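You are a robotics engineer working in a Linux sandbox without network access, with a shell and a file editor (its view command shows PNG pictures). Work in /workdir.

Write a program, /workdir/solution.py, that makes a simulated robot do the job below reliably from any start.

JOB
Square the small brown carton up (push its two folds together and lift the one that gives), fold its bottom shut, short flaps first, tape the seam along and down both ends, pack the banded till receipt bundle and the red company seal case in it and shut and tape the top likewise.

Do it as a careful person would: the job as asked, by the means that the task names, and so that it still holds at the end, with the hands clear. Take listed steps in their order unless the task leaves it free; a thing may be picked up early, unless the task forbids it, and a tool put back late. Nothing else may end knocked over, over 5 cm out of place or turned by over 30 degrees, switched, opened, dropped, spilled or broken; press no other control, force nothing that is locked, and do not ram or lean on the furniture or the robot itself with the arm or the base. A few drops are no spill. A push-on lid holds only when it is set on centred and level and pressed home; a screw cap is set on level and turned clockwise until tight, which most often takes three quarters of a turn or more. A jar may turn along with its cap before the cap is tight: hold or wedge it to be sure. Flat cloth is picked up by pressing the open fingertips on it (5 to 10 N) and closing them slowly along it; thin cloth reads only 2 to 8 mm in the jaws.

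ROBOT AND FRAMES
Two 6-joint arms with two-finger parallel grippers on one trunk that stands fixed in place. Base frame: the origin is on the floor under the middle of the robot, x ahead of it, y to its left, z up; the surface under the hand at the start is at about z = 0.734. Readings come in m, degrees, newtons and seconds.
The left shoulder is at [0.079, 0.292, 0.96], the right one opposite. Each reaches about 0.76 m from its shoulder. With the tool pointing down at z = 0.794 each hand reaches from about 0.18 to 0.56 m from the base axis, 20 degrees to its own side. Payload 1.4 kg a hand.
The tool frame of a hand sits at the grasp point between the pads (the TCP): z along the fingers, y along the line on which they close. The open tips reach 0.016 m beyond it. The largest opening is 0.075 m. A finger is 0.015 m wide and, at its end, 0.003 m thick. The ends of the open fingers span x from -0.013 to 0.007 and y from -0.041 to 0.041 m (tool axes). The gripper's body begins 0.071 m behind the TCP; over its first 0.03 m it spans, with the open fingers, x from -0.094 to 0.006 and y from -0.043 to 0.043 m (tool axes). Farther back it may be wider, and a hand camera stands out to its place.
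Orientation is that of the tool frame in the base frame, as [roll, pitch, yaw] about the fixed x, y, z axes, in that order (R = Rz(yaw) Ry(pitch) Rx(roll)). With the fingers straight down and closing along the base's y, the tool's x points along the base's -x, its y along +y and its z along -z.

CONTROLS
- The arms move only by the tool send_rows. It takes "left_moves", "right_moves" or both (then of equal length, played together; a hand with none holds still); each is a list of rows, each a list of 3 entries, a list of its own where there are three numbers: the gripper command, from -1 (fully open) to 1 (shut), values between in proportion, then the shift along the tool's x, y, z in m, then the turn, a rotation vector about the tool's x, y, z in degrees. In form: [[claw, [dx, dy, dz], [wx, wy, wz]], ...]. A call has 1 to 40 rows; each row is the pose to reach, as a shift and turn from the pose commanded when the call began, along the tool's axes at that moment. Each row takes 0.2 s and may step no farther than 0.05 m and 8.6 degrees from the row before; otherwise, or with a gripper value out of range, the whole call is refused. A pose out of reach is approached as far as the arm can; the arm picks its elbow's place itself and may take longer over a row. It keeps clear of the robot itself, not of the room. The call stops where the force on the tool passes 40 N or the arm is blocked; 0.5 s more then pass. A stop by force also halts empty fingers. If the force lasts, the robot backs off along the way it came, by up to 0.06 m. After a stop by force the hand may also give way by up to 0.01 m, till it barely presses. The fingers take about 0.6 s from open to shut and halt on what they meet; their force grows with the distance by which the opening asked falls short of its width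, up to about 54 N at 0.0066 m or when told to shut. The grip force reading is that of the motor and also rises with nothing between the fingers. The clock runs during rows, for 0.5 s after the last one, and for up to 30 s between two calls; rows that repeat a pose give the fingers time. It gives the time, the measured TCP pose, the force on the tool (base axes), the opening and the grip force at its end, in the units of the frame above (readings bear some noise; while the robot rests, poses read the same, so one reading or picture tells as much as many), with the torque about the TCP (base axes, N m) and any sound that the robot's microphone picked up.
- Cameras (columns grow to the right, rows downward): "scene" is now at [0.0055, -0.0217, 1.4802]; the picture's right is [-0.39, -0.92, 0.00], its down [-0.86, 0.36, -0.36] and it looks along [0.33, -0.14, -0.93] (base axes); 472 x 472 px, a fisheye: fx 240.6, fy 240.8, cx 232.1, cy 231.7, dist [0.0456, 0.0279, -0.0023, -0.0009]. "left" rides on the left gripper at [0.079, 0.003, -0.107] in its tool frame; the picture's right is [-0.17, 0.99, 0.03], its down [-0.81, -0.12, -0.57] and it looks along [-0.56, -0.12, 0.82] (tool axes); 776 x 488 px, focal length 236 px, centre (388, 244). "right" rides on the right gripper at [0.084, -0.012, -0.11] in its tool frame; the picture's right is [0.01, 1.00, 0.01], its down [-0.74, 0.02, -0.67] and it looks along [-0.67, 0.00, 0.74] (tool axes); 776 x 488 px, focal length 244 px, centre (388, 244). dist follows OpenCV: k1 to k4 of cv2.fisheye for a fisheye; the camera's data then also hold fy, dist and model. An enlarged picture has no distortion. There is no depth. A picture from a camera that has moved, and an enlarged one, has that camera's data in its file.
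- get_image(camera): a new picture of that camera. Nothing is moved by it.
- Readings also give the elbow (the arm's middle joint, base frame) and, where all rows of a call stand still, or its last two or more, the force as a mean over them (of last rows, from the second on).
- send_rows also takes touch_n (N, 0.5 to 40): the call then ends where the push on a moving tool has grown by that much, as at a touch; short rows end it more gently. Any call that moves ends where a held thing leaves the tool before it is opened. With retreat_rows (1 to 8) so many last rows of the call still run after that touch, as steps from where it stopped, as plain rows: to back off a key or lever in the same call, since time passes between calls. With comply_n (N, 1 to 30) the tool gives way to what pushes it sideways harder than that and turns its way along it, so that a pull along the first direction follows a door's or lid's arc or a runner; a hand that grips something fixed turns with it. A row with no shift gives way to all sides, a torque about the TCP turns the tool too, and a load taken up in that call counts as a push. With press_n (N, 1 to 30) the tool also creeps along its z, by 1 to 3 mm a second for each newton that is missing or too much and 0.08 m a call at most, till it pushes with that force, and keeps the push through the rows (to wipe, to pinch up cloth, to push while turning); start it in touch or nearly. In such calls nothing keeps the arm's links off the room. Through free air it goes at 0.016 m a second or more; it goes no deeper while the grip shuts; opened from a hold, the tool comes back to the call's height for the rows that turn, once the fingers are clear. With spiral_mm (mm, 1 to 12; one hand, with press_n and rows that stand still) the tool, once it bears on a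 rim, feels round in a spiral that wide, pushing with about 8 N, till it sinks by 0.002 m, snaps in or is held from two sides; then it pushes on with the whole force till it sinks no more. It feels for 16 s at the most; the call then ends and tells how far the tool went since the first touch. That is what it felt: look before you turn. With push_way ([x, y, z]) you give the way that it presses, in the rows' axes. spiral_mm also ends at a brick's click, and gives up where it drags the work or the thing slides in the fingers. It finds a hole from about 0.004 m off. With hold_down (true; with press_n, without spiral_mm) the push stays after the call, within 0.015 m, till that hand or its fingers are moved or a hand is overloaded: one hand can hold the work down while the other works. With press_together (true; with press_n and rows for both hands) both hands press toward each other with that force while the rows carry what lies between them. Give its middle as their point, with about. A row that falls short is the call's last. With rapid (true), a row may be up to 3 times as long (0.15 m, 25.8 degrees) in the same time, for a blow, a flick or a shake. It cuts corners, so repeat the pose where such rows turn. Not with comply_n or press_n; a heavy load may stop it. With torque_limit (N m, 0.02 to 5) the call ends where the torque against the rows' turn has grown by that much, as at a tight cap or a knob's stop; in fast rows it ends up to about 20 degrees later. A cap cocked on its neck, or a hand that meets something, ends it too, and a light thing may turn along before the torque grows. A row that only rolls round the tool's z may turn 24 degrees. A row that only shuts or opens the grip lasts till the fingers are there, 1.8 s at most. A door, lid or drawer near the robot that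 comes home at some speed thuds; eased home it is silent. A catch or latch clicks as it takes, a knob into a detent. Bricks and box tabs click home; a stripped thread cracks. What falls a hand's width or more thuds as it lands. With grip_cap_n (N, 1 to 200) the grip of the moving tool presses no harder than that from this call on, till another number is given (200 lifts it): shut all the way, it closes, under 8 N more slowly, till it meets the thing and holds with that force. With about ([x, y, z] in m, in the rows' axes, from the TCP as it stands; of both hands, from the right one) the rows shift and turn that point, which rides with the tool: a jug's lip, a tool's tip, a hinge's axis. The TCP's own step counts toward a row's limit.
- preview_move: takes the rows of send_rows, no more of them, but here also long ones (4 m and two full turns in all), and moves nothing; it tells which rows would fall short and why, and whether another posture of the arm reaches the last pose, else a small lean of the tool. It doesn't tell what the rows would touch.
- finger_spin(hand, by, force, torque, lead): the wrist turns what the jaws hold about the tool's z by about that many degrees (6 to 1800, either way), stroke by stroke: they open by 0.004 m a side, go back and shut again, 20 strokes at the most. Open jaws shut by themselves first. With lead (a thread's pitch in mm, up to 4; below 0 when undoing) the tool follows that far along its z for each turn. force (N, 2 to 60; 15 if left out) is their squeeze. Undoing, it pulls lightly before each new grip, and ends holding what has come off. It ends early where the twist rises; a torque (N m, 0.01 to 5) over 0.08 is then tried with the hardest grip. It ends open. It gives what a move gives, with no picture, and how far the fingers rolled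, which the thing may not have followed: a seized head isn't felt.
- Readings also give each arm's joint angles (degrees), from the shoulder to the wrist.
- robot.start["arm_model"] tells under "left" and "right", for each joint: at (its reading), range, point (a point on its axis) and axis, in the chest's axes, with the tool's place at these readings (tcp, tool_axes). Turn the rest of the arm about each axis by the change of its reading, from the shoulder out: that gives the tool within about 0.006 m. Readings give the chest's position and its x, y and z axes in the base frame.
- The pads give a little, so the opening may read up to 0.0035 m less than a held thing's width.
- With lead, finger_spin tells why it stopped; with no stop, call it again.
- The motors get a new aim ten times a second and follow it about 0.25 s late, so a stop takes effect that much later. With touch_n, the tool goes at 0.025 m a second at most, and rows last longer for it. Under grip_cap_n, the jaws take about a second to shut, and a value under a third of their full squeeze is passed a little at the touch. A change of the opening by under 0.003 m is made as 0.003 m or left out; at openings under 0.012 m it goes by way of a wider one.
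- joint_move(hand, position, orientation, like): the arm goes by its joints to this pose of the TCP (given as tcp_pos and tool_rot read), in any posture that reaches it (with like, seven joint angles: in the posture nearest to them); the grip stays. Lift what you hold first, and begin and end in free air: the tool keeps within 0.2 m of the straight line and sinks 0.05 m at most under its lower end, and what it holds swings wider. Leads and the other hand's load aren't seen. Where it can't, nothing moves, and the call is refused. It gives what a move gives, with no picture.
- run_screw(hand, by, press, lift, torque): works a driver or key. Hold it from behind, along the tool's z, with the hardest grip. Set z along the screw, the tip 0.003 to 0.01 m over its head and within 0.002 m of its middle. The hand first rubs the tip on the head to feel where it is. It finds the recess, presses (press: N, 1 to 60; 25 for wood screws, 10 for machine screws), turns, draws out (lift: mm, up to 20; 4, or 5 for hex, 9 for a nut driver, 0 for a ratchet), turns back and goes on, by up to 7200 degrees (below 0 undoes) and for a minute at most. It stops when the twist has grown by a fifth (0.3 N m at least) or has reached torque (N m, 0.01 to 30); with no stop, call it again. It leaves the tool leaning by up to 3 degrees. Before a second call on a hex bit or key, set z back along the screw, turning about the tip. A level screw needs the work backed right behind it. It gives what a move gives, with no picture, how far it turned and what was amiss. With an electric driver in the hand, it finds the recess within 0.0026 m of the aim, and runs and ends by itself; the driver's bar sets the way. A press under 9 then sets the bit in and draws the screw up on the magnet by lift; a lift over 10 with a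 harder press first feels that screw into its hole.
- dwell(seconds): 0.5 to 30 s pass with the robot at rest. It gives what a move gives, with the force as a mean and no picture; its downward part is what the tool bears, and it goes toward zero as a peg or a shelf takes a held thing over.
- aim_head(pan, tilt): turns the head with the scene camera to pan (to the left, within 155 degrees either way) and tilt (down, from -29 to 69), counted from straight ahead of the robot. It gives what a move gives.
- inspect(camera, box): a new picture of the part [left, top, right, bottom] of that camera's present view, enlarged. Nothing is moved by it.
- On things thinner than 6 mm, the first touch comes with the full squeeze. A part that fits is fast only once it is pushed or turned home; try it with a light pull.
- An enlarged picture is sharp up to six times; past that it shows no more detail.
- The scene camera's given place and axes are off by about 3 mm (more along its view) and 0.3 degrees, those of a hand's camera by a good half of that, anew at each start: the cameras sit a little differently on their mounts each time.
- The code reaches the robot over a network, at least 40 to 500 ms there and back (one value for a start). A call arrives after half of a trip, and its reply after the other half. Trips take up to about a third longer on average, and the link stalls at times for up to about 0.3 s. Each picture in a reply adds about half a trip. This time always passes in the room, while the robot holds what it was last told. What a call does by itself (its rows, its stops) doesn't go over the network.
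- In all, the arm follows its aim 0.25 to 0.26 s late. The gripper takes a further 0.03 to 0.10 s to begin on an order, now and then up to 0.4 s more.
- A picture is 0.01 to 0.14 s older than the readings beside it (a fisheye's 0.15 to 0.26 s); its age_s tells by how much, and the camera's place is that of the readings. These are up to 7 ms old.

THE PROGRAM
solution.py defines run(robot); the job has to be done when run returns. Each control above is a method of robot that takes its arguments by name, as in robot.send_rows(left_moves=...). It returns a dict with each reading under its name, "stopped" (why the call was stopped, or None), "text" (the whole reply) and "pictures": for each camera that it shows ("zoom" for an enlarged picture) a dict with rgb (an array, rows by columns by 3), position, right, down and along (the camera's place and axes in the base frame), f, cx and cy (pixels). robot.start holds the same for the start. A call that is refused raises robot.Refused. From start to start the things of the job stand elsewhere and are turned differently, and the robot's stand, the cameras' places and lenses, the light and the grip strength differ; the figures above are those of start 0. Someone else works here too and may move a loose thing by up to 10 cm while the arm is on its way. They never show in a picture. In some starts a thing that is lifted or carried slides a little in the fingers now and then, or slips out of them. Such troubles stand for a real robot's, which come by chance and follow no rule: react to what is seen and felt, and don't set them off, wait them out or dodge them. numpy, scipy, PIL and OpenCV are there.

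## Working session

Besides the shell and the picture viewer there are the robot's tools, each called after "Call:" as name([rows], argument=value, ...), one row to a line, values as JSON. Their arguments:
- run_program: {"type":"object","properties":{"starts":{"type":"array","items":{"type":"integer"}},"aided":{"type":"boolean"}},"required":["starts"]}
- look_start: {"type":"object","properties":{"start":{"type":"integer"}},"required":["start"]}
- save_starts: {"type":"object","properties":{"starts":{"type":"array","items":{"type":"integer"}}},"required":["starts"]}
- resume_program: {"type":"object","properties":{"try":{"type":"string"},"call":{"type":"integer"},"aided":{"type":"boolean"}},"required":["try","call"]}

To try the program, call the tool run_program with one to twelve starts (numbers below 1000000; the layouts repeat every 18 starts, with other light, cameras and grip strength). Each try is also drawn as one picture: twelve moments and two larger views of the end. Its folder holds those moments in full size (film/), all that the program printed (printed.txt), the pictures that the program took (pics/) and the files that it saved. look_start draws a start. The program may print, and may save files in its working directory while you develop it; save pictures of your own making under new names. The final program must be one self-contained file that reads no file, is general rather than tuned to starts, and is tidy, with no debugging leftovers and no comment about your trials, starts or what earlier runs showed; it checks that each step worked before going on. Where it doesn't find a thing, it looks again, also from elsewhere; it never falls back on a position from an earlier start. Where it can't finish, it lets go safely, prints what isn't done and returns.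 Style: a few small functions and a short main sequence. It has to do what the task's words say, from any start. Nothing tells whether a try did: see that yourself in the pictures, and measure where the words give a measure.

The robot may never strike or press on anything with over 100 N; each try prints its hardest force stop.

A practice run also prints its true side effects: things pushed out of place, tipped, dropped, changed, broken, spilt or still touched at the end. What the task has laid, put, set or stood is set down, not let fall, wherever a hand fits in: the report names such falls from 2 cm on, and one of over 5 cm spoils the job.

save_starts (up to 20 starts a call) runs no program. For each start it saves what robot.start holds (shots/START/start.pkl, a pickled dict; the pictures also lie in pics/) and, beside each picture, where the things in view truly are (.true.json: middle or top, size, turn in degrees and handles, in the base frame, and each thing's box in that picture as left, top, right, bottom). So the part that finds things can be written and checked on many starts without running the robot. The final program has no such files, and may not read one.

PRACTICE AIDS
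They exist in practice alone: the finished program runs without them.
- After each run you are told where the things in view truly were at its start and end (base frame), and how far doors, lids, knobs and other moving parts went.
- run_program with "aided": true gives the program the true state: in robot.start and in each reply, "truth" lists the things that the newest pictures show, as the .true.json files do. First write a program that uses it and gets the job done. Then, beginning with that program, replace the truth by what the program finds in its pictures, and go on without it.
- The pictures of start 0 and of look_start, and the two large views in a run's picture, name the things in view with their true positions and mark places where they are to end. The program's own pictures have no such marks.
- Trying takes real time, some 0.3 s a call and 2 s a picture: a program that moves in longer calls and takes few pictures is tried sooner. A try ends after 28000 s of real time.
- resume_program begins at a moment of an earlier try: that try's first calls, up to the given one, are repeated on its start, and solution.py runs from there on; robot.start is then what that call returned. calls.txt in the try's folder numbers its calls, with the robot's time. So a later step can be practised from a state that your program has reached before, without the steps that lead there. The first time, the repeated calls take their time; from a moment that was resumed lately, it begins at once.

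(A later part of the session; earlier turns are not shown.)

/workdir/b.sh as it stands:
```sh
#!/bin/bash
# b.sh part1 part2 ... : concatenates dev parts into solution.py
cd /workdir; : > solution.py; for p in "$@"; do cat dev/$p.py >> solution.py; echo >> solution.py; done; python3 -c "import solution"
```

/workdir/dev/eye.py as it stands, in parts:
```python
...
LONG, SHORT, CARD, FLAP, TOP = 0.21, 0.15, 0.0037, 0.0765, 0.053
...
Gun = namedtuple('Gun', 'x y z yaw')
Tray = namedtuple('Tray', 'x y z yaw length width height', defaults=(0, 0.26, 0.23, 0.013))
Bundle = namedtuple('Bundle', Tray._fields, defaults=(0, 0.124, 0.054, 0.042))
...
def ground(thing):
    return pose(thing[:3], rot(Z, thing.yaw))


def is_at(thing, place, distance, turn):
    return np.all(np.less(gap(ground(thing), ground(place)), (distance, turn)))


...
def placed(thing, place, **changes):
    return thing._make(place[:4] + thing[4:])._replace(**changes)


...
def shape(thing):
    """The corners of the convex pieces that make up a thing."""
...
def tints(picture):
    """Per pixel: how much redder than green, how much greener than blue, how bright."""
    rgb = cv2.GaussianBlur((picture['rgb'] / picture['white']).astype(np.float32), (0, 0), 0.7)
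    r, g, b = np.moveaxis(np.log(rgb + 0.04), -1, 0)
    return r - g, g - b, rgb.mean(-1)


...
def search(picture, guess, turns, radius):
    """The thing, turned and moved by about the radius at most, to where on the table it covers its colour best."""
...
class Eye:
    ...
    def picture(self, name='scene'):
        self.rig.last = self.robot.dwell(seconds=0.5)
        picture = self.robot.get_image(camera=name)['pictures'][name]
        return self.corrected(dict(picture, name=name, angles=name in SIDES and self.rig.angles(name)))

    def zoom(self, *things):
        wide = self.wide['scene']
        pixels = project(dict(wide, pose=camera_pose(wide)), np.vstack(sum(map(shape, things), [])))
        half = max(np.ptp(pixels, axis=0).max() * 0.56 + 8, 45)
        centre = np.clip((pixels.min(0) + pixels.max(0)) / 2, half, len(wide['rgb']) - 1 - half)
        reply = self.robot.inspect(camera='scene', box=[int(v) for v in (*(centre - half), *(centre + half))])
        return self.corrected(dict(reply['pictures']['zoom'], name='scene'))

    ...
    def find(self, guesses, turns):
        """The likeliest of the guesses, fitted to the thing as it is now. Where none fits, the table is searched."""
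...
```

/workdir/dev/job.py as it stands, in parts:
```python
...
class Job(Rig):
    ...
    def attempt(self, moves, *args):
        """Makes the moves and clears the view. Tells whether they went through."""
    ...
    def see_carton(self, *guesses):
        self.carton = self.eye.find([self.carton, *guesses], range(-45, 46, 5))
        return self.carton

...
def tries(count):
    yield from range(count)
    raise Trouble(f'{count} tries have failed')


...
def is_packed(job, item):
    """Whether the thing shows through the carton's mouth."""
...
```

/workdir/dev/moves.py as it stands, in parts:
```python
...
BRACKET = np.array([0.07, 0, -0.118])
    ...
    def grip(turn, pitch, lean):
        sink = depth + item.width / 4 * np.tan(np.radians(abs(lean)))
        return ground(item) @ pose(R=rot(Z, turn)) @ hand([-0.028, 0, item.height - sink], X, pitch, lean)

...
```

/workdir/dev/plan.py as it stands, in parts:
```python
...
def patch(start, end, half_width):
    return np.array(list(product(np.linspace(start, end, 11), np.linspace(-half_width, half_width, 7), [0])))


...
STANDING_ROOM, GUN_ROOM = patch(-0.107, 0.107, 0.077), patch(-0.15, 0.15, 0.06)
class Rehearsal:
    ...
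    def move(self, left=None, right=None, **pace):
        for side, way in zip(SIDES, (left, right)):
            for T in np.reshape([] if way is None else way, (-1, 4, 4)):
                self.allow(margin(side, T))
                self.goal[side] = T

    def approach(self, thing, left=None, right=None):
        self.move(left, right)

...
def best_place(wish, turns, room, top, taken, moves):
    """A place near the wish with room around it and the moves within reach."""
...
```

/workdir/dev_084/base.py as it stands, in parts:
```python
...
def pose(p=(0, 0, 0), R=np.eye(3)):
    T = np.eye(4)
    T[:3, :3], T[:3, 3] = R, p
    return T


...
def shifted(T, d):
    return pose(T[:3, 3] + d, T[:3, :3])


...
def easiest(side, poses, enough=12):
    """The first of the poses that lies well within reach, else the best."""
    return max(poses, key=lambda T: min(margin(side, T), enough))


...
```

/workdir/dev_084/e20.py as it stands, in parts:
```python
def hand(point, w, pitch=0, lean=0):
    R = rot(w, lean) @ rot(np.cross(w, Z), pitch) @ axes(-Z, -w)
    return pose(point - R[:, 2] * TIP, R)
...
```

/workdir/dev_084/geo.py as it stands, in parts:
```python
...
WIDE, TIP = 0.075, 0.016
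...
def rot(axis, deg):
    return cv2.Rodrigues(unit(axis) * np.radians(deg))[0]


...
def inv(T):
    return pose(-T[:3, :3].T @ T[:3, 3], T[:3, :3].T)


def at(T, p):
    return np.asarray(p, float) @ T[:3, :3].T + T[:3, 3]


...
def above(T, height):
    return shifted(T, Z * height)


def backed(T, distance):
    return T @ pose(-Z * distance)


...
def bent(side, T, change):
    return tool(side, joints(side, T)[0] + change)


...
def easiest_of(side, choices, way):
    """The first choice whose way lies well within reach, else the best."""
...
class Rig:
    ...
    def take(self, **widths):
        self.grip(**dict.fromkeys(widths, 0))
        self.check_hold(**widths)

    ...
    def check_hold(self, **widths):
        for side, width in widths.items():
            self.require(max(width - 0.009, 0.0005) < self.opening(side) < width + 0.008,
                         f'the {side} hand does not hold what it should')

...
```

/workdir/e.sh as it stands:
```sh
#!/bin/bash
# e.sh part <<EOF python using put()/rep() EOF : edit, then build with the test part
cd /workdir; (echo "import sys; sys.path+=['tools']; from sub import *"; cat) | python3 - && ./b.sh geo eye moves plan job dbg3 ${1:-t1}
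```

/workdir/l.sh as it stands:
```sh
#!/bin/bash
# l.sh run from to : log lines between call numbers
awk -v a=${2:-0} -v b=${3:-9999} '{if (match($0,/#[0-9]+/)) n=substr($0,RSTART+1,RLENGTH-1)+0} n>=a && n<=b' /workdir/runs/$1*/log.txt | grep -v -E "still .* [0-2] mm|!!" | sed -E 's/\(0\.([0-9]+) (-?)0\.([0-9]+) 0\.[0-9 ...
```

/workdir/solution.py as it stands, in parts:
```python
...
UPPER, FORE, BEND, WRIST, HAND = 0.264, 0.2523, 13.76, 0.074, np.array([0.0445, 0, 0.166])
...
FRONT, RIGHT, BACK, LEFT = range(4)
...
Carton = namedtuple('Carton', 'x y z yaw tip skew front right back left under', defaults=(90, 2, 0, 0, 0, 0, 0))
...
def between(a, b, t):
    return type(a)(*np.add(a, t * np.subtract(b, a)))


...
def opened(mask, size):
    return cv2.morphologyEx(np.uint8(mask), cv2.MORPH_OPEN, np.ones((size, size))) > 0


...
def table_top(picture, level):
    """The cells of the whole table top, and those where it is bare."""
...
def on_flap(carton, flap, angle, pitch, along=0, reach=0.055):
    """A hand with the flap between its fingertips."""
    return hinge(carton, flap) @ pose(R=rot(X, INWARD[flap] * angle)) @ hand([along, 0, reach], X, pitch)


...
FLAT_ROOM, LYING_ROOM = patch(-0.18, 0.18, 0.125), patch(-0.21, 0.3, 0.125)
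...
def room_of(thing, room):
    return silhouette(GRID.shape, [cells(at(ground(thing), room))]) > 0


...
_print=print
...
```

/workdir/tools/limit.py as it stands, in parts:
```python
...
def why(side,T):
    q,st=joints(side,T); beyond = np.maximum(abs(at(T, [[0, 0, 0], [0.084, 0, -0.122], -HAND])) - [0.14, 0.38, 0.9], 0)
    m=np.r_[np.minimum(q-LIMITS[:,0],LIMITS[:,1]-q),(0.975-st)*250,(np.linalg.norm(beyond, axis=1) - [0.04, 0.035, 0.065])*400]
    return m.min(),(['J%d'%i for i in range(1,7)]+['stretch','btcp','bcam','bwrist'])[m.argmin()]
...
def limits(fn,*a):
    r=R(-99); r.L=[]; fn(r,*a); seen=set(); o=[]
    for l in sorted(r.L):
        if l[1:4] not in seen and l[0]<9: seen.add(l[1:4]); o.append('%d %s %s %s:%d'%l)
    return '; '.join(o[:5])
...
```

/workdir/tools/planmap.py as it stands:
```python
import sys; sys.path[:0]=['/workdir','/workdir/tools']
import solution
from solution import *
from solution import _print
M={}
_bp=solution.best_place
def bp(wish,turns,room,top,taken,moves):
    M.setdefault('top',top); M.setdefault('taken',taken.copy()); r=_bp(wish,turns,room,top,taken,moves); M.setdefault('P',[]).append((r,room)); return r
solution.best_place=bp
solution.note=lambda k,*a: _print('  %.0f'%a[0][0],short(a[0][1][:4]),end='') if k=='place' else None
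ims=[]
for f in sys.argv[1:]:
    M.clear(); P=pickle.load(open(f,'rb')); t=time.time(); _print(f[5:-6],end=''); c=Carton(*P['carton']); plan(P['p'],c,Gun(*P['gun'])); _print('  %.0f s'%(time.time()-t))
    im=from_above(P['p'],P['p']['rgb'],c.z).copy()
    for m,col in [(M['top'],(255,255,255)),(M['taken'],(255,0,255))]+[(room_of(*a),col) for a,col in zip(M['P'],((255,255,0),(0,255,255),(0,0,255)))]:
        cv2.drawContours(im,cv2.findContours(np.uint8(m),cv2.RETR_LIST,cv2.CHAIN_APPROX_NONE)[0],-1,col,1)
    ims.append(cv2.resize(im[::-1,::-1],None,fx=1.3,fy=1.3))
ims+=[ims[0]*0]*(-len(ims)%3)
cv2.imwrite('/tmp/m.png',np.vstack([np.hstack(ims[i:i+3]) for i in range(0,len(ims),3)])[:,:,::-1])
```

```bash
cd /workdir && ./e.sh all <<'E'
rep('moves','BRACKET = np.array([0.07, 0, -0.118])\n','BRACKET, GRIP_DEPTH = np.array([0.07, 0, -0.118]), 0.016\n')
put('moves','''def pack(job, item, carton, floor):
    """Sets a thing into the carton, across its middle, with the hand's camera above the flaps."""
    def inside(lean):
        edge = pose([-item.width / 2, 0, floor], rot(Y, -lean))
        T = edge @ hand([item.width / 2, -0.031, item.height - GRIP_DEPTH], Y, -10)
        T = above(T, max(0, 0.183 - at(T, BRACKET)[2]))
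        return ground(carton) @ [shifted(T, edge[:3, 2] * 0.15 + Y * 0.007), T]

    def aloft(T, slack):
        T = pose(T[:3, 3], bent('left', T, [0, 0, 0, -slack, 0, 0])[:3, :3])
        return [above(T, carton.z + 0.225 - at(T @ inv(pick), shape(item)[0])[:, 2].min())]

    hover, pick = pick_up(job, item)
    mouth, place = easiest('left', map(inside, range(0, 29, 4)))
    lifted, over = (easiest('left', (aloft(T, slack) for slack in range(0, 31, 5)))[0] for T in (hover, mouth))
    job.move(left=[hover, lifted], speed=0.1)
    try:
        job.approach(carton, left=over)
    except Trouble:
        job.check_hold(left=item.width)
        job.move(left=[lifted, hover, pick], speed=0.08)
        raise
    job.check_hold(left=item.width)
    job.move(left=[mouth, place], speed=0.06)
    job.grip(left=item.width + 0.012)
    job.move(left=[mouth, over], speed=0.1)''')
rep('moves','def pack(job','''def on_item(item, pitch, lean=0):
    """A hand over a thing and on it, near one of its ends, so that the two fit into the carton together."""
    depth = GRIP_DEPTH + item.width / 4 * np.tan(np.radians(abs(lean)))
    T = ground(item) @ hand([-0.028, 0, item.height - depth], X, pitch, lean)
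    return backed(T, 0.08), T


def grip_on(item):
    """The thing, one way round or the other, and the least pitch and lean at which the hand reaches it."""
    tilts = sorted(product(range(-10, 51, 10), range(-24, 25, 8)), key=lambda t: t[0] + 2 * abs(t[1]))
    grips = ((item._replace(yaw=item.yaw + turn), *tilt) for tilt in tilts for turn in (0, 180))
    return easiest_of('left', grips, lambda grip: on_item(*grip))


def pick_up(job, item):
    hover, pick = on_item(*grip_on(item))
    job.jaws['left'] = min(WIDE, item.width + 0.028)
    job.approach(item, left=hover)
    job.move(left=pick, speed=0.06)
    job.take(left=item.width)
    return hover, pick


def bring_near(job, item, place):
    over, down = on_item(placed(item, place), grip_on(item)[1])
    job.move(left=[pick_up(job, item)[0], over], speed=0.1)
    job.check_hold(left=item.width)
    job.move(left=down, speed=0.06)
    job.grip(left=item.width + 0.016)
    job.move(left=over)


def pack(job''')
rep('plan','STANDING_ROOM, GUN_ROOM = patch(-0.107, 0.107, 0.077), patch(-0.15, 0.15, 0.06)','STANDING_ROOM, GUN_ROOM, ITEM_ROOM = patch(-0.107, 0.107, 0.077), patch(-0.15, 0.15, 0.06), patch(-0.07, 0.07, 0.045)',
'''    """Where the carton is to stand and to lie, and where the gun is to wait."""''','''    """Where the carton is to stand and to lie, where the gun is to wait, and where far goods are to be brought."""''',
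'''    return standing, lying, best_place(Gun(0.42, -0.56, gun.z, 40), range(-30, 31, 10), GUN_ROOM, top, taken, work_gun)''',
'''    return (standing, lying, best_place(Gun(0.42, -0.56, gun.z, 40), range(-30, 31, 10), GUN_ROOM, top, taken, work_gun),
            best_place(Bundle(0.4, 0.28, gun.z), (-60, -30, 0, 30, 60), ITEM_ROOM, top, taken,
                       lambda job, place: job.move(left=[on_item(place, pitch) for pitch in (0, 40)])))''')
rep('job','self.gun_home = self.gun_stand = None','self.gun_home = self.gun_stand = self.near = None',
'job.standing, job.lying, job.gun_stand = plan','job.standing, job.lying, job.gun_stand, job.near = plan')
put('job','''def pack_goods(job):
    tray, floor = search(job.eye.picture(), Tray(0.5, 0.2, job.carton.z), range(0, 180, 8), 0.25), 2 * CARD
    red = tints(job.eye.zoom(tray))[0]
    job.eye.red = np.median(red[red > 0.35])
    for kind in (Bundle, Case):
        floor += pack_item(job, kind(tray.x, tray.y, tray.z + 0.004), floor).height''')
rep('job','def pack_goods(job','''def pack_item(job, item, floor):
    for _ in tries(6):
        item = job.see_item(item)
        if grip_on(item)[1] > 0 and not is_at(item, job.near, 0.03, 360):
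            if job.attempt(bring_near, item, job.near):
                item = placed(item, job.near)
            continue
        job.attempt(pack, item, job.see_carton(), floor)
        if is_packed(job, item):
            return item


def pack_goods(job''','''        return self.gun

''','''        return self.gun

    def see_item(self, item):
        return self.eye.find([search(self.eye.picture(), item, range(0, 180, 8), 0.15)], range(0, 180, 8))

''')
E
ls runs/*/P.pkl; python3 tools/planmap.py runs/084*/P.pkl runs/076_start8/P.pkl
```

```text
runs/068_start12/P.pkl
runs/068_start4/P.pkl
runs/068_start8/P.pkl
runs/076_start12/P.pkl
runs/076_start4/P.pkl
runs/076_start8/P.pkl
runs/078_start1/P.pkl
runs/078_start12/P.pkl
runs/078_start2/P.pkl
runs/078_start3/P.pkl
runs/078_start4/P.pkl
runs/084_start1/P.pkl
runs/084_start12/P.pkl
runs/084_start2/P.pkl
runs/084_start3/P.pkl
runs/084_start4/P.pkl
084_start1  2 (0.435 -0.130 0.727 -47)  0 (0.445 -0.290 0.727 -100)  -1 (0.430 -0.690 0.727 10)  5 (0.430 0.280 0.727 0)  27 s
084_start12  3 (0.425 -0.130 0.735 -47)  2 (0.455 -0.130 0.735 -90)  5 (0.420 -0.590 0.735 40)  1 (0.380 0.490 0.735 0)  38 s
084_start2  -0 (0.415 -0.150 0.730 -50)  -7 (0.405 -0.190 0.730 -100)  4 (0.440 -0.610 0.730 30)  -4 (0.410 0.350 0.730 0)  36 s
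084_start3  2 (0.445 -0.130 0.722 -47)  4 (0.445 -0.130 0.722 -100)  5 (0.420 -0.600 0.722 40)  2 (0.400 0.420 0.722 0)  30 s
084_start4  4 (0.415 -0.150 0.742 -50)  1 (0.445 -0.220 0.742 -90)  3 (0.390 -0.660 0.742 30)  5 (0.430 0.330 0.742 0)  21 s
076_start8  2 (0.435 -0.130 0.735 -47)  2 (0.435 -0.130 0.735 -100)  5 (0.450 -0.590 0.735 40)  2 (0.400 0.430 0.735 0)  39 s
```

View /tmp/m.png

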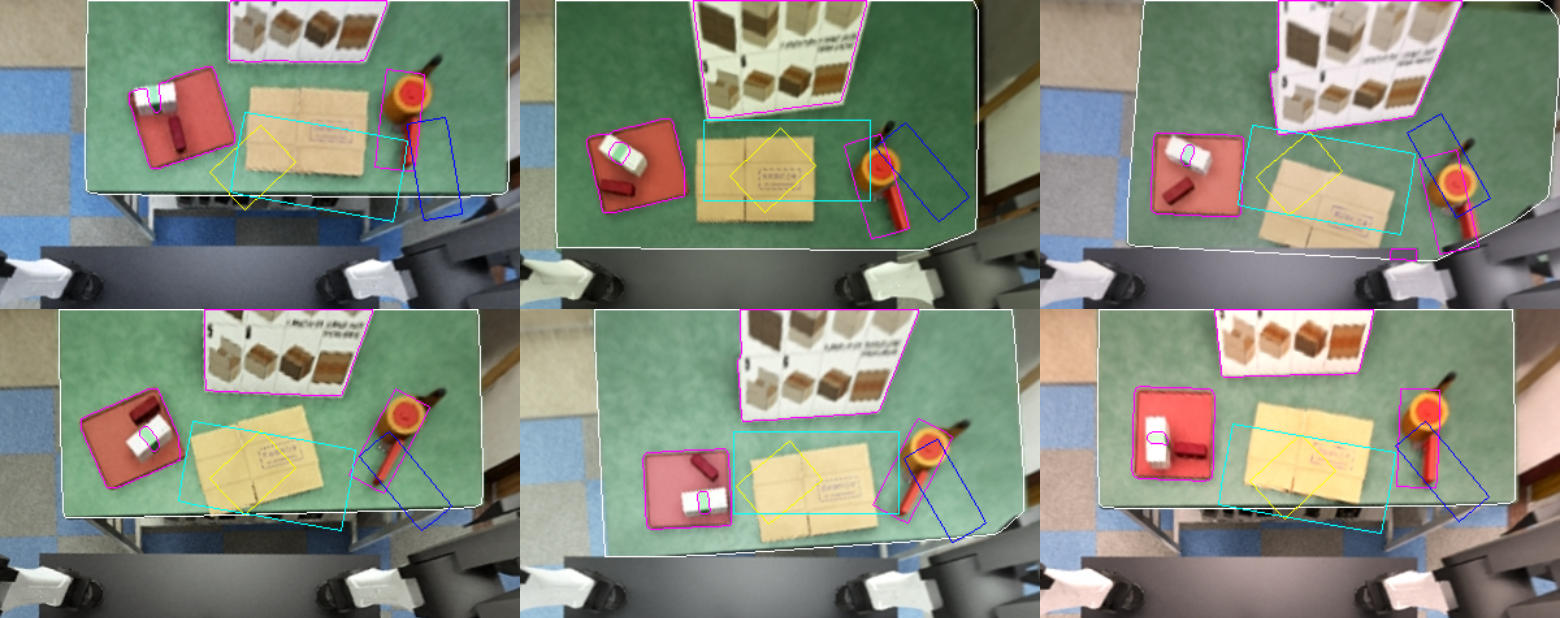

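```bash
cd /workdir && ./e.sh all <<'E'
rep('plan','''    """Where the carton is to stand and to lie, where the gun is to wait, and where far goods are to be brought."""''','''    """Where the carton is to stand and to lie, and where the gun is to wait."""''',
'''    return (standing, lying, best_place(Gun(0.42, -0.56, gun.z, 40), range(-30, 31, 10), GUN_ROOM, top, taken, work_gun),
            best_place(Bundle(0.4, 0.28, gun.z), (-60, -30, 0, 30, 60), ITEM_ROOM, top, taken,
                       lambda job, place: job.move(left=[on_item(place, pitch) for pitch in (0, 40)])))''',
'''    return standing, lying, best_place(Gun(0.42, -0.56, gun.z, 40), range(-30, 31, 10), GUN_ROOM, top, taken, work_gun)


def nearer_place(picture, carton, item):
    """A bare spot where a thing can be set down as it is held, and taken anew with an upright hand."""
    (top, bare), pitch = table_top(picture, carton.z), grip_on(item)[1]
    return best_place(placed(item, (0.38, 0.25, carton.z, 0)), range(-60, 61, 30), ITEM_ROOM, top,
                      opened(top > bare, 7) | room_of(carton, FLAT_ROOM),
                      lambda job, place: job.move(left=[on_item(place, pitch), on_item(place, 0)]))''')
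rep('job','self.gun_home = self.gun_stand = self.near = None','self.gun_home = self.gun_stand = None',
'job.standing, job.lying, job.gun_stand, job.near = plan','job.standing, job.lying, job.gun_stand = plan')
put('job','''def pack_item(job, item, floor):
    """A thing that only a slanting hand reaches would hang askew in the carton, so it is brought nearer first."""
    for count in tries(6):
        item = job.see_item(item)
        if grip_on(item)[1] > 10 * count:
            place = nearer_place(job.eye.picture(), job.carton, item)
            item = place if job.attempt(bring_near, item, place) else item
        else:
            job.attempt(pack, item, job.see_carton(), floor)
            if is_packed(job, item):
                return item''')
E
cat > /tmp/s1.py <<'E'
import sys; sys.path[:0]=['/workdir','/workdir/tools']
from limit import *
from solution import _print
place=Carton(.415,-.15,.73,-50,0,52,back=-12)
for carton in (Carton(.41,-.198,.73,-99,90,52),Carton(.40,-.19,.73,-110,90,52)):
  for pitch in (40,50,60,70):
    poses = [on_flap(between(carton, place, t), BACK, 18 * t - 30, pitch, reach=0.048) for t in np.linspace(0.1, 1, 7)]
    before, first = (pose(on_flap(carton, BACK, carton.back, pitch, reach=reach)[:3, 3], poses[0][:3, :3]) for reach in (0.085, 0.048))
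    W=[above(before, 0.07), before, first, *(above(T, 0.01) for T in poses)]
    _print(pitch,['%d %s'%why('left',T) for T in W],at(before,-HAND))
_print(limits(work_lying,Carton(.405,-.19,.73,-100),place))
E
python3 /tmp/s1.py
```

```text
40 ['21 bwrist', '-6 bwrist', '-1 bwrist', '28 bwrist', '27 stretch', '4 stretch', '-12 stretch', '-20 stretch', '-20 stretch', '-11 stretch'] [ 0.14  -0.129  0.948]
50 ['18 bwrist', '-9 bwrist', '0 bwrist', '27 bwrist', '43 stretch', '22 stretch', '7 stretch', '0 stretch', '1 stretch', '10 stretch'] [ 0.156 -0.102  0.939]
60 ['15 bwrist', '-8 bwrist', '4 bwrist', '28 bwrist', '53 bwrist', '39 stretch', '26 stretch', '20 stretch', '21 stretch', '30 stretch'] [ 0.175 -0.079  0.927]
70 ['14 bwrist', '-2 bwrist', '12 bwrist', '31 bwrist', '51 bwrist', '53 stretch', '42 stretch', '38 stretch', '40 stretch', '49 stretch'] [ 0.198 -0.061  0.913]
40 ['21 bwrist', '-6 bwrist', '0 bwrist', '28 bwrist', '41 stretch', '12 stretch', '-7 stretch', '-19 stretch', '-20 stretch', '-11 stretch'] [ 0.146 -0.073  0.948]
50 ['18 bwrist', '-7 bwrist', '3 bwrist', '29 bwrist', '55 stretch', '29 stretch', '11 stretch', '1 stretch', '1 stretch', '10 stretch'] [ 0.166 -0.049  0.939]
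60 ['17 bwrist', '-3 bwrist', '9 bwrist', '31 bwrist', '54 bwrist', '44 stretch', '29 stretch', '21 stretch', '21 stretch', '30 stretch'] [ 0.19  -0.03   0.927]
70 ['18 bwrist', '4 bwrist', '18 bwrist', '35 bwrist', '54 bwrist', '57 stretch', '44 stretch', '38 stretch', '40 stretch', '49 stretch'] [ 0.215 -0.015  0.913]
-6 stretch l stand_up:780; -5 bwrist l stand_up:774; 6 J4 r lay_down:865
```

```bash
cd /workdir && ./e.sh all <<'E'
rep('moves','for reach in (0.085, 0.048))','for reach in (0.079, 0.048))','return [above(before, 0.07), before, first,','return [above(before, 0.07), above(before, 0.012), first,')
E
python3 tools/planmap.py runs/084_start2/P.pkl
```

```text
084_start2  -0 (0.415 -0.150 0.730 -50)  -2 (0.395 -0.200 0.730 -100)  4 (0.460 -0.600 0.730 30)  32 s
```

Call:
run_program(starts=[2,3,5,6,11,17], aided=true)

```text
start 2: the program ran to its end; ended at 382 s after 172 calls; force stops 0; side effects: none; picture: runs/087_start2/film.png
truly, at the start (base frame, m): small brown carton middle [0.314, -0.157, 0.734], turned -108.0 degrees; banded till receipt bundle middle [0.46, 0.186, 0.756], turned -115.0 degrees; small brown carton inside top [0.271, -0.144, 0.81], turned -108.0 degrees; red company seal case middle [0.357, 0.219, 0.75], turned 125.0 degrees; small brown carton left wall middle [0.323, -0.129, 0.74], turned to 2.0 degrees (shut 90.0, open 0.0); small brown carton left bottom flap middle [0.242, -0.103, 0.74], turned to 0.0 degrees (shut 90.0, open 0.0); outgoing goods tray middle [0.411, 0.165, 0.738], turned 88.0 degrees; small brown carton front bottom flap middle [0.229, -0.131, 0.734], turned to 0.0 degrees (shut 90.0, open 0.0); small brown carton left top flap middle [0.404, -0.154, 0.74], turned to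 0.0 degrees (shut 90.0, open 0.0); small brown carton back wall middle [0.269, -0.3, 0.743], turned to 178.0 degrees (shut 90.0, open 0.0); small brown carton front top flap middle [0.399, -0.184, 0.734], turned to 0.0 degrees (shut 90.0, open 0.0); small brown carton back bottom flap middle [0.184, -0.274, 0.743], turned to 0.0 degrees (shut 90.0, open 0.0); small brown carton back top flap middle [0.353, -0.327, 0.743], turned to 0.0 degrees (shut 90.0, open 0.0); carton leaflet middle [0.661, -0.278, 0.865], turned -82.0 degrees
truly, at the end (base frame, m): small brown carton middle [0.415, -0.163, 0.734], turned -98.0 degrees; banded till receipt bundle middle [0.46, 0.186, 0.756], turned -115.0 degrees; small brown carton inside top [0.371, -0.157, 0.81], turned -98.0 degrees; red company seal case middle [0.357, 0.219, 0.75], turned 125.0 degrees; small brown carton right bottom flap middle [0.308, -0.301, 0.794], turned to 0.0 degrees (shut 90.0, open 0.0); small brown carton back bottom flap middle [0.313, -0.241, 0.856], turned to 0.0 degrees (shut 90.0, open 0.0); small brown carton right wall middle [0.392, -0.314, 0.794], turned to 52.1 degrees (shut 90.0, open 0.0); small brown carton back wall middle [0.401, -0.254, 0.856], turned to 127.9 degrees (shut 90.0, open 0.0); red tape gun middle [0.461, -0.602, 0.761], turned 30.0 degrees
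truly, parts that move: small brown carton left wall turns from 90 (shut) to 0 (open) degrees: 2 at the start, 2 to 114.8 on the way, 52.1 at the end; small brown carton left bottom flap turns from 90 (shut) to 0 (open) degrees: 0 at the start, 0 to 0 on the way, 0 at the end; small brown carton front bottom flap turns from 90 (shut) to 0 (open) degrees: 0 at the start, 0 to 0 on the way, 0 at the end; small brown carton left top flap turns from 90 (shut) to 0 (open) degrees: 0 at the start, 0 to 0 on the way, 0 at the end; small brown carton back wall turns from 90 (shut) to 0 (open) degrees: 178 at the start, 65.2 to 178 on the way, 127.9 at the end; small brown carton front top flap turns from 90 (shut) to 0 (open) degrees: 0 at the start, -0.1 to 0.1 on the way, 0.1 at the end; small brown carton back bottom flap turns from 90 (shut) to 0 (open) degrees: 0 at the start, 0 to 0 on the way, 0 at the end; small brown carton back top flap turns from 90 (shut) to 0 (open) degrees: 0 at the start, -0.1 to 0 on the way, -0.1 at the end
#57   !! ["right hand out of reach, approached as far as the arm can: row 24 (row 24: the arm would meet the robot's body; short by 0.007 m and 6.0 degrees)"] ['look_round:623', 'swing:247', 'move:242']
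#118   !! ["left hand out of reach, approached as far as the arm can: row 4 (row 4: the arm would meet the robot's body; short by 0.007 m and 0.0 degrees)"] ['attempt:1162', 'stand_up:774', 'move:242']
#120 stand_up: an arm falls short
#133   !! ["left hand out of reach, approached as far as the arm can: row 4 (row 4: the arm would meet the robot's body; short by 0.006 m and 0.0 degrees)"] ['attempt:1162', 'stand_up:774', 'move:242']
#135 stand_up: an arm falls short
#148   !! ["left hand out of reach, approached as far as the arm can: row 4 (row 4: the arm would meet the robot's body; short by 0.005 m and 0.0 degrees)"] ['attempt:1162', 'stand_up:774', 'move:242']
#150 stand_up: an arm falls short
#163   !! ["left hand out of reach, approached as far as the arm can: row 4 (row 4: the arm would meet the robot's body; short by 0.007 m and 0.0 degrees)"] ['attempt:1162', 'stand_up:774', 'move:242']
#165 stand_up: an arm falls short
#171 TROUBLE in 2 stand 4 tries have failed

start 3: the program ran to its end; ended at 1094 s after 424 calls; force stops 1, the hardest at 44 N; side effects: none; picture: runs/087_start3/film.png
truly, at the start (base frame, m): small brown carton middle [0.455, -0.065, 0.724], turned -75.0 degrees; banded till receipt bundle middle [0.528, 0.183, 0.747], turned 130.0 degrees; small brown carton inside top [0.412, -0.076, 0.801], turned -75.0 degrees; red company seal case middle [0.619, 0.2, 0.74], turned -54.0 degrees; small brown carton front bottom flap middle [0.37, -0.088, 0.724], turned to 0.0 degrees (shut 90.0, open 0.0); small brown carton left bottom flap middle [0.366, -0.058, 0.731], turned to 0.0 degrees (shut 90.0, open 0.0); small brown carton back bottom flap middle [0.409, -0.232, 0.733], turned to 0.0 degrees (shut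 90.0, open 0.0); small brown carton left wall middle [0.448, -0.035, 0.731], turned to 2.0 degrees (shut 90.0, open 0.0); small brown carton back wall middle [0.494, -0.209, 0.733], turned to 178.0 degrees (shut 90.0, open 0.0); small brown carton left top flap middle [0.53, -0.013, 0.731], turned to 0.0 degrees (shut 90.0, open 0.0); small brown carton front top flap middle [0.541, -0.041, 0.724], turned to 0.0 degrees (shut 90.0, open 0.0); small brown carton back top flap middle [0.58, -0.186, 0.733], turned to 0.0 degrees (shut 90.0, open 0.0); carton leaflet middle [0.778, -0.192, 0.855], turned -92.0 degrees; outgoing goods tray middle [0.541, 0.24, 0.728], turned -66.0 degrees
truly, at the end (base frame, m): small brown carton middle [0.387, -0.18, 0.849], turned -52.0 degrees; banded till receipt bundle middle [0.528, 0.183, 0.747], turned 131.0 degrees; small brown carton inside top [0.448, -0.133, 0.893], turned -52.0 degrees; red company seal case middle [0.619, 0.2, 0.74], turned -54.0 degrees; red tape gun middle [0.422, -0.602, 0.751], turned 40.0 degrees
truly, parts that move: small brown carton front bottom flap turns from 90 (shut) to 0 (open) degrees: 0 at the start, -10.4 to 90.3 on the way, 90.3 at the end; small brown carton left bottom flap turns from 90 (shut) to 0 (open) degrees: 0 at the start, 0 to 162.5 on the way, 90 at the end; small brown carton back bottom flap turns from 90 (shut) to 0 (open) degrees: 0 at the start, -12.4 to 90.3 on the way, 90.3 at the end; small brown carton left wall turns from 90 (shut) to 0 (open) degrees: 2 at the start, 2 to 130.7 on the way, 87.7 at the end; small brown carton back wall turns from 90 (shut) to 0 (open) degrees: 178 at the start, 49.3 to 178 on the way, 92.3 at the end; small brown carton left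 top flap turns from 90 (shut) to 0 (open) degrees: 0 at the start, -1.4 to 9.3 on the way, -0.9 at the end; small brown carton front top flap turns from 90 (shut) to 0 (open) degrees: 0 at the start, -21.2 to 3.5 on the way, -6.9 at the end; small brown carton back top flap turns from 90 (shut) to 0 (open) degrees: 0 at the start, -0.2 to 19.7 on the way, 8.9 at the end
#136   !! ['stops so far: 1, the hardest at 44 N', 'stopped in row 20 (right hand): the force on the tool passed its limit at 44 N (the readings are from after the stop); the commanded pose is now the measured one'] ['attempt:1162', 'crease:812', 'move:242']
#138 crease: stopped in row 20 (right hand): the force on the tool passed its limit at 44 N (the readings are from after the stop); the commanded pose is now the measured one
#424 TROUBLE in 6 tape_seam 5 tries have failed

start 5: the program ran to its end; ended at 884 s after 355 calls; force stops 0; side effects: none; picture: runs/087_start5/film.png
truly, at the start (base frame, m): small brown carton middle [0.416, -0.154, 0.737], turned -97.0 degrees; banded till receipt bundle middle [0.422, 0.169, 0.761], turned -172.0 degrees; small brown carton inside top [0.372, -0.149, 0.814], turned -97.0 degrees; red company seal case middle [0.522, 0.22, 0.755], turned -51.0 degrees; small brown carton back wall middle [0.399, -0.303, 0.746], turned to 178.0 degrees (shut 90.0, open 0.0); small brown carton back bottom flap middle [0.311, -0.292, 0.746], turned to 0.0 degrees (shut 90.0, open 0.0); small brown carton front bottom flap middle [0.328, -0.143, 0.737], turned to 0.0 degrees (shut 90.0, open 0.0); small brown carton left bottom flap middle [0.336, -0.114, 0.743], turned to 0.0 degrees (shut 90.0, open 0.0); small brown carton left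 wall middle [0.42, -0.124, 0.743], turned to 2.0 degrees (shut 90.0, open 0.0); small brown carton back top flap middle [0.487, -0.313, 0.746], turned to 0.0 degrees (shut 90.0, open 0.0); small brown carton front top flap middle [0.505, -0.164, 0.737], turned to 0.0 degrees (shut 90.0, open 0.0); small brown carton left top flap middle [0.504, -0.134, 0.743], turned to 0.0 degrees (shut 90.0, open 0.0); outgoing goods tray middle [0.442, 0.223, 0.742], turned -46.0 degrees; carton leaflet middle [0.722, -0.216, 0.868], turned -82.0 degrees; red tape gun middle [0.472, -0.57, 0.764], turned -24.0 degrees
truly, at the end (base frame, m): small brown carton middle [0.331, -0.087, 0.862], turned -56.0 degrees; banded till receipt bundle middle [0.422, 0.169, 0.761], turned -172.0 degrees; small brown carton inside top [0.395, -0.045, 0.906], turned -56.0 degrees; red company seal case middle [0.522, 0.22, 0.755], turned -51.0 degrees; red tape gun middle [0.437, -0.6, 0.764], turned 29.0 degrees
truly, parts that move: small brown carton back wall turns from 90 (shut) to 0 (open) degrees: 178 at the start, 49.7 to 178 on the way, 92.5 at the end; small brown carton back bottom flap turns from 90 (shut) to 0 (open) degrees: 0 at the start, -13.3 to 80.7 on the way, 37.9 at the end; small brown carton front bottom flap turns from 90 (shut) to 0 (open) degrees: 0 at the start, -6.2 to 16.6 on the way, 7.5 at the end; small brown carton left bottom flap turns from 90 (shut) to 0 (open) degrees: 0 at the start, 0 to 134.6 on the way, 87.4 at the end; small brown carton left wall turns from 90 (shut) to 0 (open) degrees: 2 at the start, 2 to 130.3 on the way, 87.5 at the end; small brown carton back top flap turns from 90 (shut) to 0 (open) degrees: 0 at the start, -2.2 to 5.3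 on the way, -0.3 at the end; small brown carton front top flap turns from 90 (shut) to 0 (open) degrees: 0 at the start, -4.8 to 3.7 on the way, 1.2 at the end; small brown carton left top flap turns from 90 (shut) to 0 (open) degrees: 0 at the start, -1.4 to 0 on the way, -1.1 at the end
#54   !! ["right hand out of reach, approached as far as the arm can: row 15 (row 15: the arm would meet the robot's body; short by 0.006 m and 4.0 degrees)"] ['look_round:623', 'swing:247', 'move:242']
#219 use_gun: the flaps are not both down
#251 use_gun: the flaps are not both down
#283 use_gun: the flaps are not both down
#315 use_gun: the flaps are not both down
#347 use_gun: the flaps are not both down
#355 TROUBLE in 6 tape_seam 5 tries have failed

start 6: the program ran to its end; ended at 1050 s after 412 calls; force stops 0; side effects: none; picture: runs/087_start6/film.png
truly, at the start (base frame, m): small brown carton middle [0.521, -0.214, 0.738], turned -116.0 degrees; banded till receipt bundle middle [0.489, 0.04, 0.76], turned 49.0 degrees; small brown carton inside top [0.48, -0.195, 0.815], turned -116.0 degrees; red company seal case middle [0.599, 0.024, 0.754], turned -120.0 degrees; small brown carton back bottom flap middle [0.376, -0.311, 0.747], turned to 0.0 degrees (shut 90.0, open 0.0); small brown carton right bottom flap middle [0.366, -0.34, 0.741], turned to -0.0 degrees (shut 90.0, open 0.0); small brown carton front bottom flap middle [0.441, -0.176, 0.738], turned to 0.0 degrees (shut 90.0, open 0.0); small brown carton back wall middle [0.456, -0.349, 0.747], turned to 178.0 degrees (shut 90.0, open 0.0); small brown carton left bottom flap middle [0.457, -0.15, 0.744], turned to 0.0 degrees (shut 90.0, open 0.0); small brown carton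 left wall middle [0.534, -0.187, 0.744], turned to 2.0 degrees (shut 90.0, open 0.0); small brown carton back top flap middle [0.536, -0.388, 0.747], turned to 0.0 degrees (shut 90.0, open 0.0); small brown carton front top flap middle [0.601, -0.253, 0.738], turned to 0.0 degrees (shut 90.0, open 0.0); small brown carton left top flap middle [0.61, -0.224, 0.744], turned to 0.0 degrees (shut 90.0, open 0.0)
truly, at the end (base frame, m): small brown carton middle [0.405, -0.248, 0.863], turned -45.0 degrees; banded till receipt bundle middle [0.51, 0.078, 0.76], turned 38.0 degrees; small brown carton inside top [0.459, -0.194, 0.907], turned -45.0 degrees; red company seal case middle [0.615, 0.042, 0.754], turned -131.0 degrees; small brown carton front bottom flap middle [0.432, -0.221, 0.913], turned to 90.2 degrees (shut 90.0, open 0.0)
truly, parts that move: small brown carton back bottom flap turns from 90 (shut) to 0 (open) degrees: 0 at the start, -13 to 90.3 on the way, 90.3 at the end; small brown carton right bottom flap turns from 90 (shut) to 0 (open) degrees: -0 at the start, -0.1 to 163 on the way, 90 at the end; small brown carton front bottom flap turns from 90 (shut) to 0 (open) degrees: 0 at the start, -5.1 to 90.3 on the way, 90.2 at the end; small brown carton back wall turns from 90 (shut) to 0 (open) degrees: 178 at the start, 50.5 to 178 on the way, 92.5 at the end; small brown carton left bottom flap turns from 90 (shut) to 0 (open) degrees: 0 at the start, -0.5 to 163.7 on the way, 90 at the end; small brown carton left wall turns from 90 (shut) to 0 (open) degrees: 2 at the start, 2 to 129.5 on the way, 87.5 at the end; small brown carton back top flap turns from 90 (shut) to 0 (open) degrees: 0 at the start, -0.4 to 14.2 on the way, 2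 at the end; small brown carton front top flap turns from 90 (shut) to 0 (open) degrees: 0 at the start, -8.3 to 3.7 on the way, -0.1 at the end
#79   !! ["right hand out of reach, approached as far as the arm can: row 1 (row 1: the arm can't take that pose from this posture; short by 0.0 m and 3.0 degrees)"] ['carry_gun:1234', 'set_gun:901', 'grip:254']
#385 lay_down: a place is out of reach
#392 lay_down: a place is out of reach
#399 lay_down: a place is out of reach
#406 lay_down: a place is out of reach
#412 TROUBLE in 7 turn_over 4 tries have failed

start 11: the program ran to its end; ended at 1176 s after 439 calls; force stops 0; side effects: none; picture: runs/087_start11/film.png
truly, at the start (base frame, m): small brown carton middle [0.516, -0.062, 0.739], turned -95.0 degrees; banded till receipt bundle middle [0.648, 0.311, 0.762], turned 46.0 degrees; small brown carton inside top [0.471, -0.058, 0.815], turned -95.0 degrees; red company seal case middle [0.524, 0.325, 0.755], turned -95.0 degrees; small brown carton back bottom flap middle [0.415, -0.204, 0.748], turned to 0.0 degrees (shut 90.0, open 0.0); small brown carton back wall middle [0.504, -0.211, 0.748], turned to 178.0 degrees (shut 90.0, open 0.0); red tape gun middle [0.595, -0.471, 0.766], turned 5.0 degrees
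truly, at the end (base frame, m): small brown carton middle [0.492, -0.076, 0.789], turned -47.0 degrees; red company seal case middle [0.431, -0.13, 0.798], turned -140.0 degrees
truly, parts that move: small brown carton back bottom flap turns from 90 (shut) to 0 (open) degrees: 0 at the start, -11.3 to 90.3 on the way, 90 at the end; small brown carton back wall turns from 90 (shut) to 0 (open) degrees: 178 at the start, 50.5 to 178 on the way, 92.6 at the end; small brown carton front bottom flap turns from 90 (shut) to 0 (open) degrees: 0 at the start, -6.3 to 90.3 on the way, 90 at the end; small brown carton left bottom flap turns from 90 (shut) to 0 (open) degrees: 0 at the start, 0 to 151.5 on the way, 89.7 at the end; small brown carton left wall turns from 90 (shut) to 0 (open) degrees: 2 at the start, 2 to 129.5 on the way, 87.4 at the end; small brown carton left top flap turns from 90 (shut) to 0 (open) degrees: 0 at the start, -4.4 to 162.8 on the way, 92.1 at the end; small brown carton front top flap turns from 90 (shut) to 0 (open) degrees: 0 at the start, -13.7 to 90.3 on the way, 90.3 at the end; small brown carton back top flap turns from 90 (shut) to 0 (open) degrees: 0 at the start, -1.1 to 90.3 on the way, 90.3 at the end
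#439 OK

start 17: the program ran to its end; ended at 1036 s after 453 calls; force stops 0; side effects: none; picture: runs/087_start17/film.png
truly, at the start (base frame, m): banded till receipt bundle middle [0.57, 0.044, 0.758], turned 22.0 degrees; small brown carton inside top [0.483, -0.199, 0.812], turned -129.0 degrees; red company seal case middle [0.563, 0.125, 0.751], turned -142.0 degrees; small brown carton back bottom flap middle [0.354, -0.287, 0.745], turned to 0.0 degrees (shut 90.0, open 0.0); small brown carton back wall middle [0.423, -0.343, 0.745], turned to 178.0 degrees (shut 90.0, open 0.0); small brown carton right bottom flap middle [0.338, -0.313, 0.738], turned to -0.0 degrees (shut 90.0, open 0.0); small brown carton back top flap middle [0.492, -0.399, 0.745], turned to 0.0 degrees (shut 90.0, open 0.0); small brown carton front bottom flap middle [0.449, -0.171, 0.735], turned to 0.0 degrees (shut 90.0, open 0.0); small brown carton left bottom flap middle [0.471, -0.15, 0.742], turned to 0.0 degrees (shut 90.0, open 0.0); small brown carton left wall middle [0.537, -0.204, 0.742], turned to 2.0 degrees (shut 90.0, open 0.0); small brown carton front top flap middle [0.587, -0.283, 0.735], turned to 0.0 degrees (shut 90.0, open 0.0); small brown carton left top flap middle [0.603, -0.257, 0.742], turned to 0.0 degrees (shut 90.0, open 0.0); red tape gun middle [0.504, -0.649, 0.763], turned -40.0 degrees
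truly, at the end (base frame, m): small brown carton middle [0.61, -0.121, 0.786], turned -49.0 degrees; banded till receipt bundle middle [0.543, -0.173, 0.757], turned 41.0 degrees; red tape gun middle [0.423, -0.668, 0.763], turned 10.0 degrees
truly, parts that move: small brown carton back bottom flap turns from 90 (shut) to 0 (open) degrees: 0 at the start, -13.6 to 90.3 on the way, 90 at the end; small brown carton back wall turns from 90 (shut) to 0 (open) degrees: 178 at the start, 49.6 to 178 on the way, 88 at the end; small brown carton right bottom flap turns from 90 (shut) to 0 (open) degrees: -0 at the start, -0 to 163 on the way, 89.7 at the end; small brown carton back top flap turns from 90 (shut) to 0 (open) degrees: 0 at the start, -0.4 to 11.3 on the way, 1.5 at the end; small brown carton front bottom flap turns from 90 (shut) to 0 (open) degrees: 0 at the start, -4.1 to 90.3 on the way, 90 at the end; small brown carton left bottom flap turns from 90 (shut) to 0 (open) degrees: 0 at the start, -0.8 to 161.2 on the way, 89.7 at the end; small brown carton left wall turns from 90 (shut) to 0 (open) degrees: 2 at the start, 2 to 130.4 on the way, 92 at the end; small brown carton front top flap turns from 90 (shut) to 0 (open) degrees: 0 at the start, -14.8 to 11.6 on the way, 1.7 at the end
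#407 fold: the flaps have not gone all the way
#427 fold: the flaps have not gone all the way
#447 fold: the flaps have not gone all the way
#453 TROUBLE in 11 fold_long_flaps 3 tries have failed
```

```bash
cd /workdir; ./l.sh 087_start3 120 270 | cut -c1-200
```

```text
 #121 see 0.79 (438 -137 -47 0 88 -0 1 -6 1 0) | 
=== #121 t=290 4 fold_short_flaps
 #122 see 0.75 (438 -137 -47 0 88 -0 -11 -6 1 0) | 
 #131 see 0.74 (444 -123 -45 0 85 0 -18 -7 20 0) | 
#138 crease: stopped in row 20 (right hand): the force on the tool passed its limit at 44 N (the readings are from after the stop); the commanded pose is now the measured
 #145 see 0.62 (394 -069 -33 0 79 -0 -17 -7 16 0) | 
 #154 see 0.71 (447 -131 -47 0 79 -2 20 -7 16 0) | 
 tips [-99. -20. 15.] [ 93. -25. 16.] aim [-99. -24. 14.] lead [-0. -2. -1.] [-1. 1. 0.]
=== #168 t=400 5 fold_long_flaps
 #169 see 0.70 (442 -127 -45 0 87 -2 92 -8 94 0) | 
 #178 see 0.72 (451 -132 -46 0 87 -1 93 18 88 0) | 
 #180 still 0.31 9 mm 0
 #190 see 0.69 (443 -135 -46 0 87 17 94 17 87 0) | FBF=17
 tips [-20. 21. 52.] [-27. -23. 53.] aim [-18. 27. 54.] lead [2. 0. 0.] [-1. 1. 1.]
=== #204 t=495 6 tape_seam
 #205 see 0.72 (420 -602 40) | ([0.422, -0.6, 0.751], 40.0, 0)
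 #206 see 0.80 (435 -140 -54 0 87 46 88 47 87 0) | FBF=46
 weight 5.1 r e[ -9 -2 -26] F[-1 2 -9]
 weight 5.0 r e[ -9 -4 -25] F[ 0 -2 -10]
 #219 hand 0.83 (440 -140 -55 0 88 47 84 47 85 0) [3. 4. 0.] l e[ 0 0 -2] F[10 -8 3] BBF=47 FBF=46 FTF=-7 LBF=89 RBF=89 RW=88 [ 0.435 -0.137 0.849] y-54.0
 #221 hand 0.46 (432 -143 -51 0 84 50 84 38 87 0) [ 1. -4. 0.] l e[ 55 -58 80] F[ 2 -2 17] BBF=90 FBF=90 FTF=-7 LBF=90 RBF=90 RW=87 [ 0.436 -0.137 0.849] y-54.0
 grip 2.4 -2.1 -0.0 1.00 true [-4. -7. 32.] droop 1.1
 heard rip, rip
 heard rip, rip
 heard rip, rip, rip
 heard snap, rip
 heard snap
 #247 see 0.77 (446 -137 -53 0 87 90 91 86 90 0) | 
 lane [ 0.57 -0.02 0.01 0.06 0.08 0.01 -0.01 0.52 0.77 0.8 0.78 0.79 0.81 0.83 0.81 0.83 0.84 0.86 0.86 0.89 0.9 0.87 0.91]
 #249 see 0.76 (419 -603 40) | ([0.422, -0.601, 0.751], 40.0, 0)
 #250 see 0.76 (446 -137 -53 0 87 90 87 85 90 0) | 
 weight 5.2 r e[-10 -3 -26] F[-1 0 -8]
 weight 5.3 r e[-10 -3 -27] F[-1 1 -9]
 #263 hand 0.89 (451 -137 -54 0 88 89 82 88 90 0) [3. 4. 0.] l e[ 1 0 -2] F[10 -9 4] BBF=90 BTF=8 FBF=90 FTF=-6 LBF=90 RBF=90 RW=88 [ 0.447 -0.134 0.849] y-53.0
 #265 hand 0.51 (443 -137 -51 0 87 92 83 84 90 0) [-2. -3. 0.] l e[ 50 -50 81] F[-1 0 19] BBF=90 BTF=9 FBF=90 FTF=-7 LBF=90 RBF=90 RW=88 [ 0.448 -0.133 0.848] y-53.0
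 grip 1.5 -1.9 1.0 1.00 true [-2. -7. 30.] droop 0.6
 heard rip, rip
 heard rip
 heard rip
 heard snap
```

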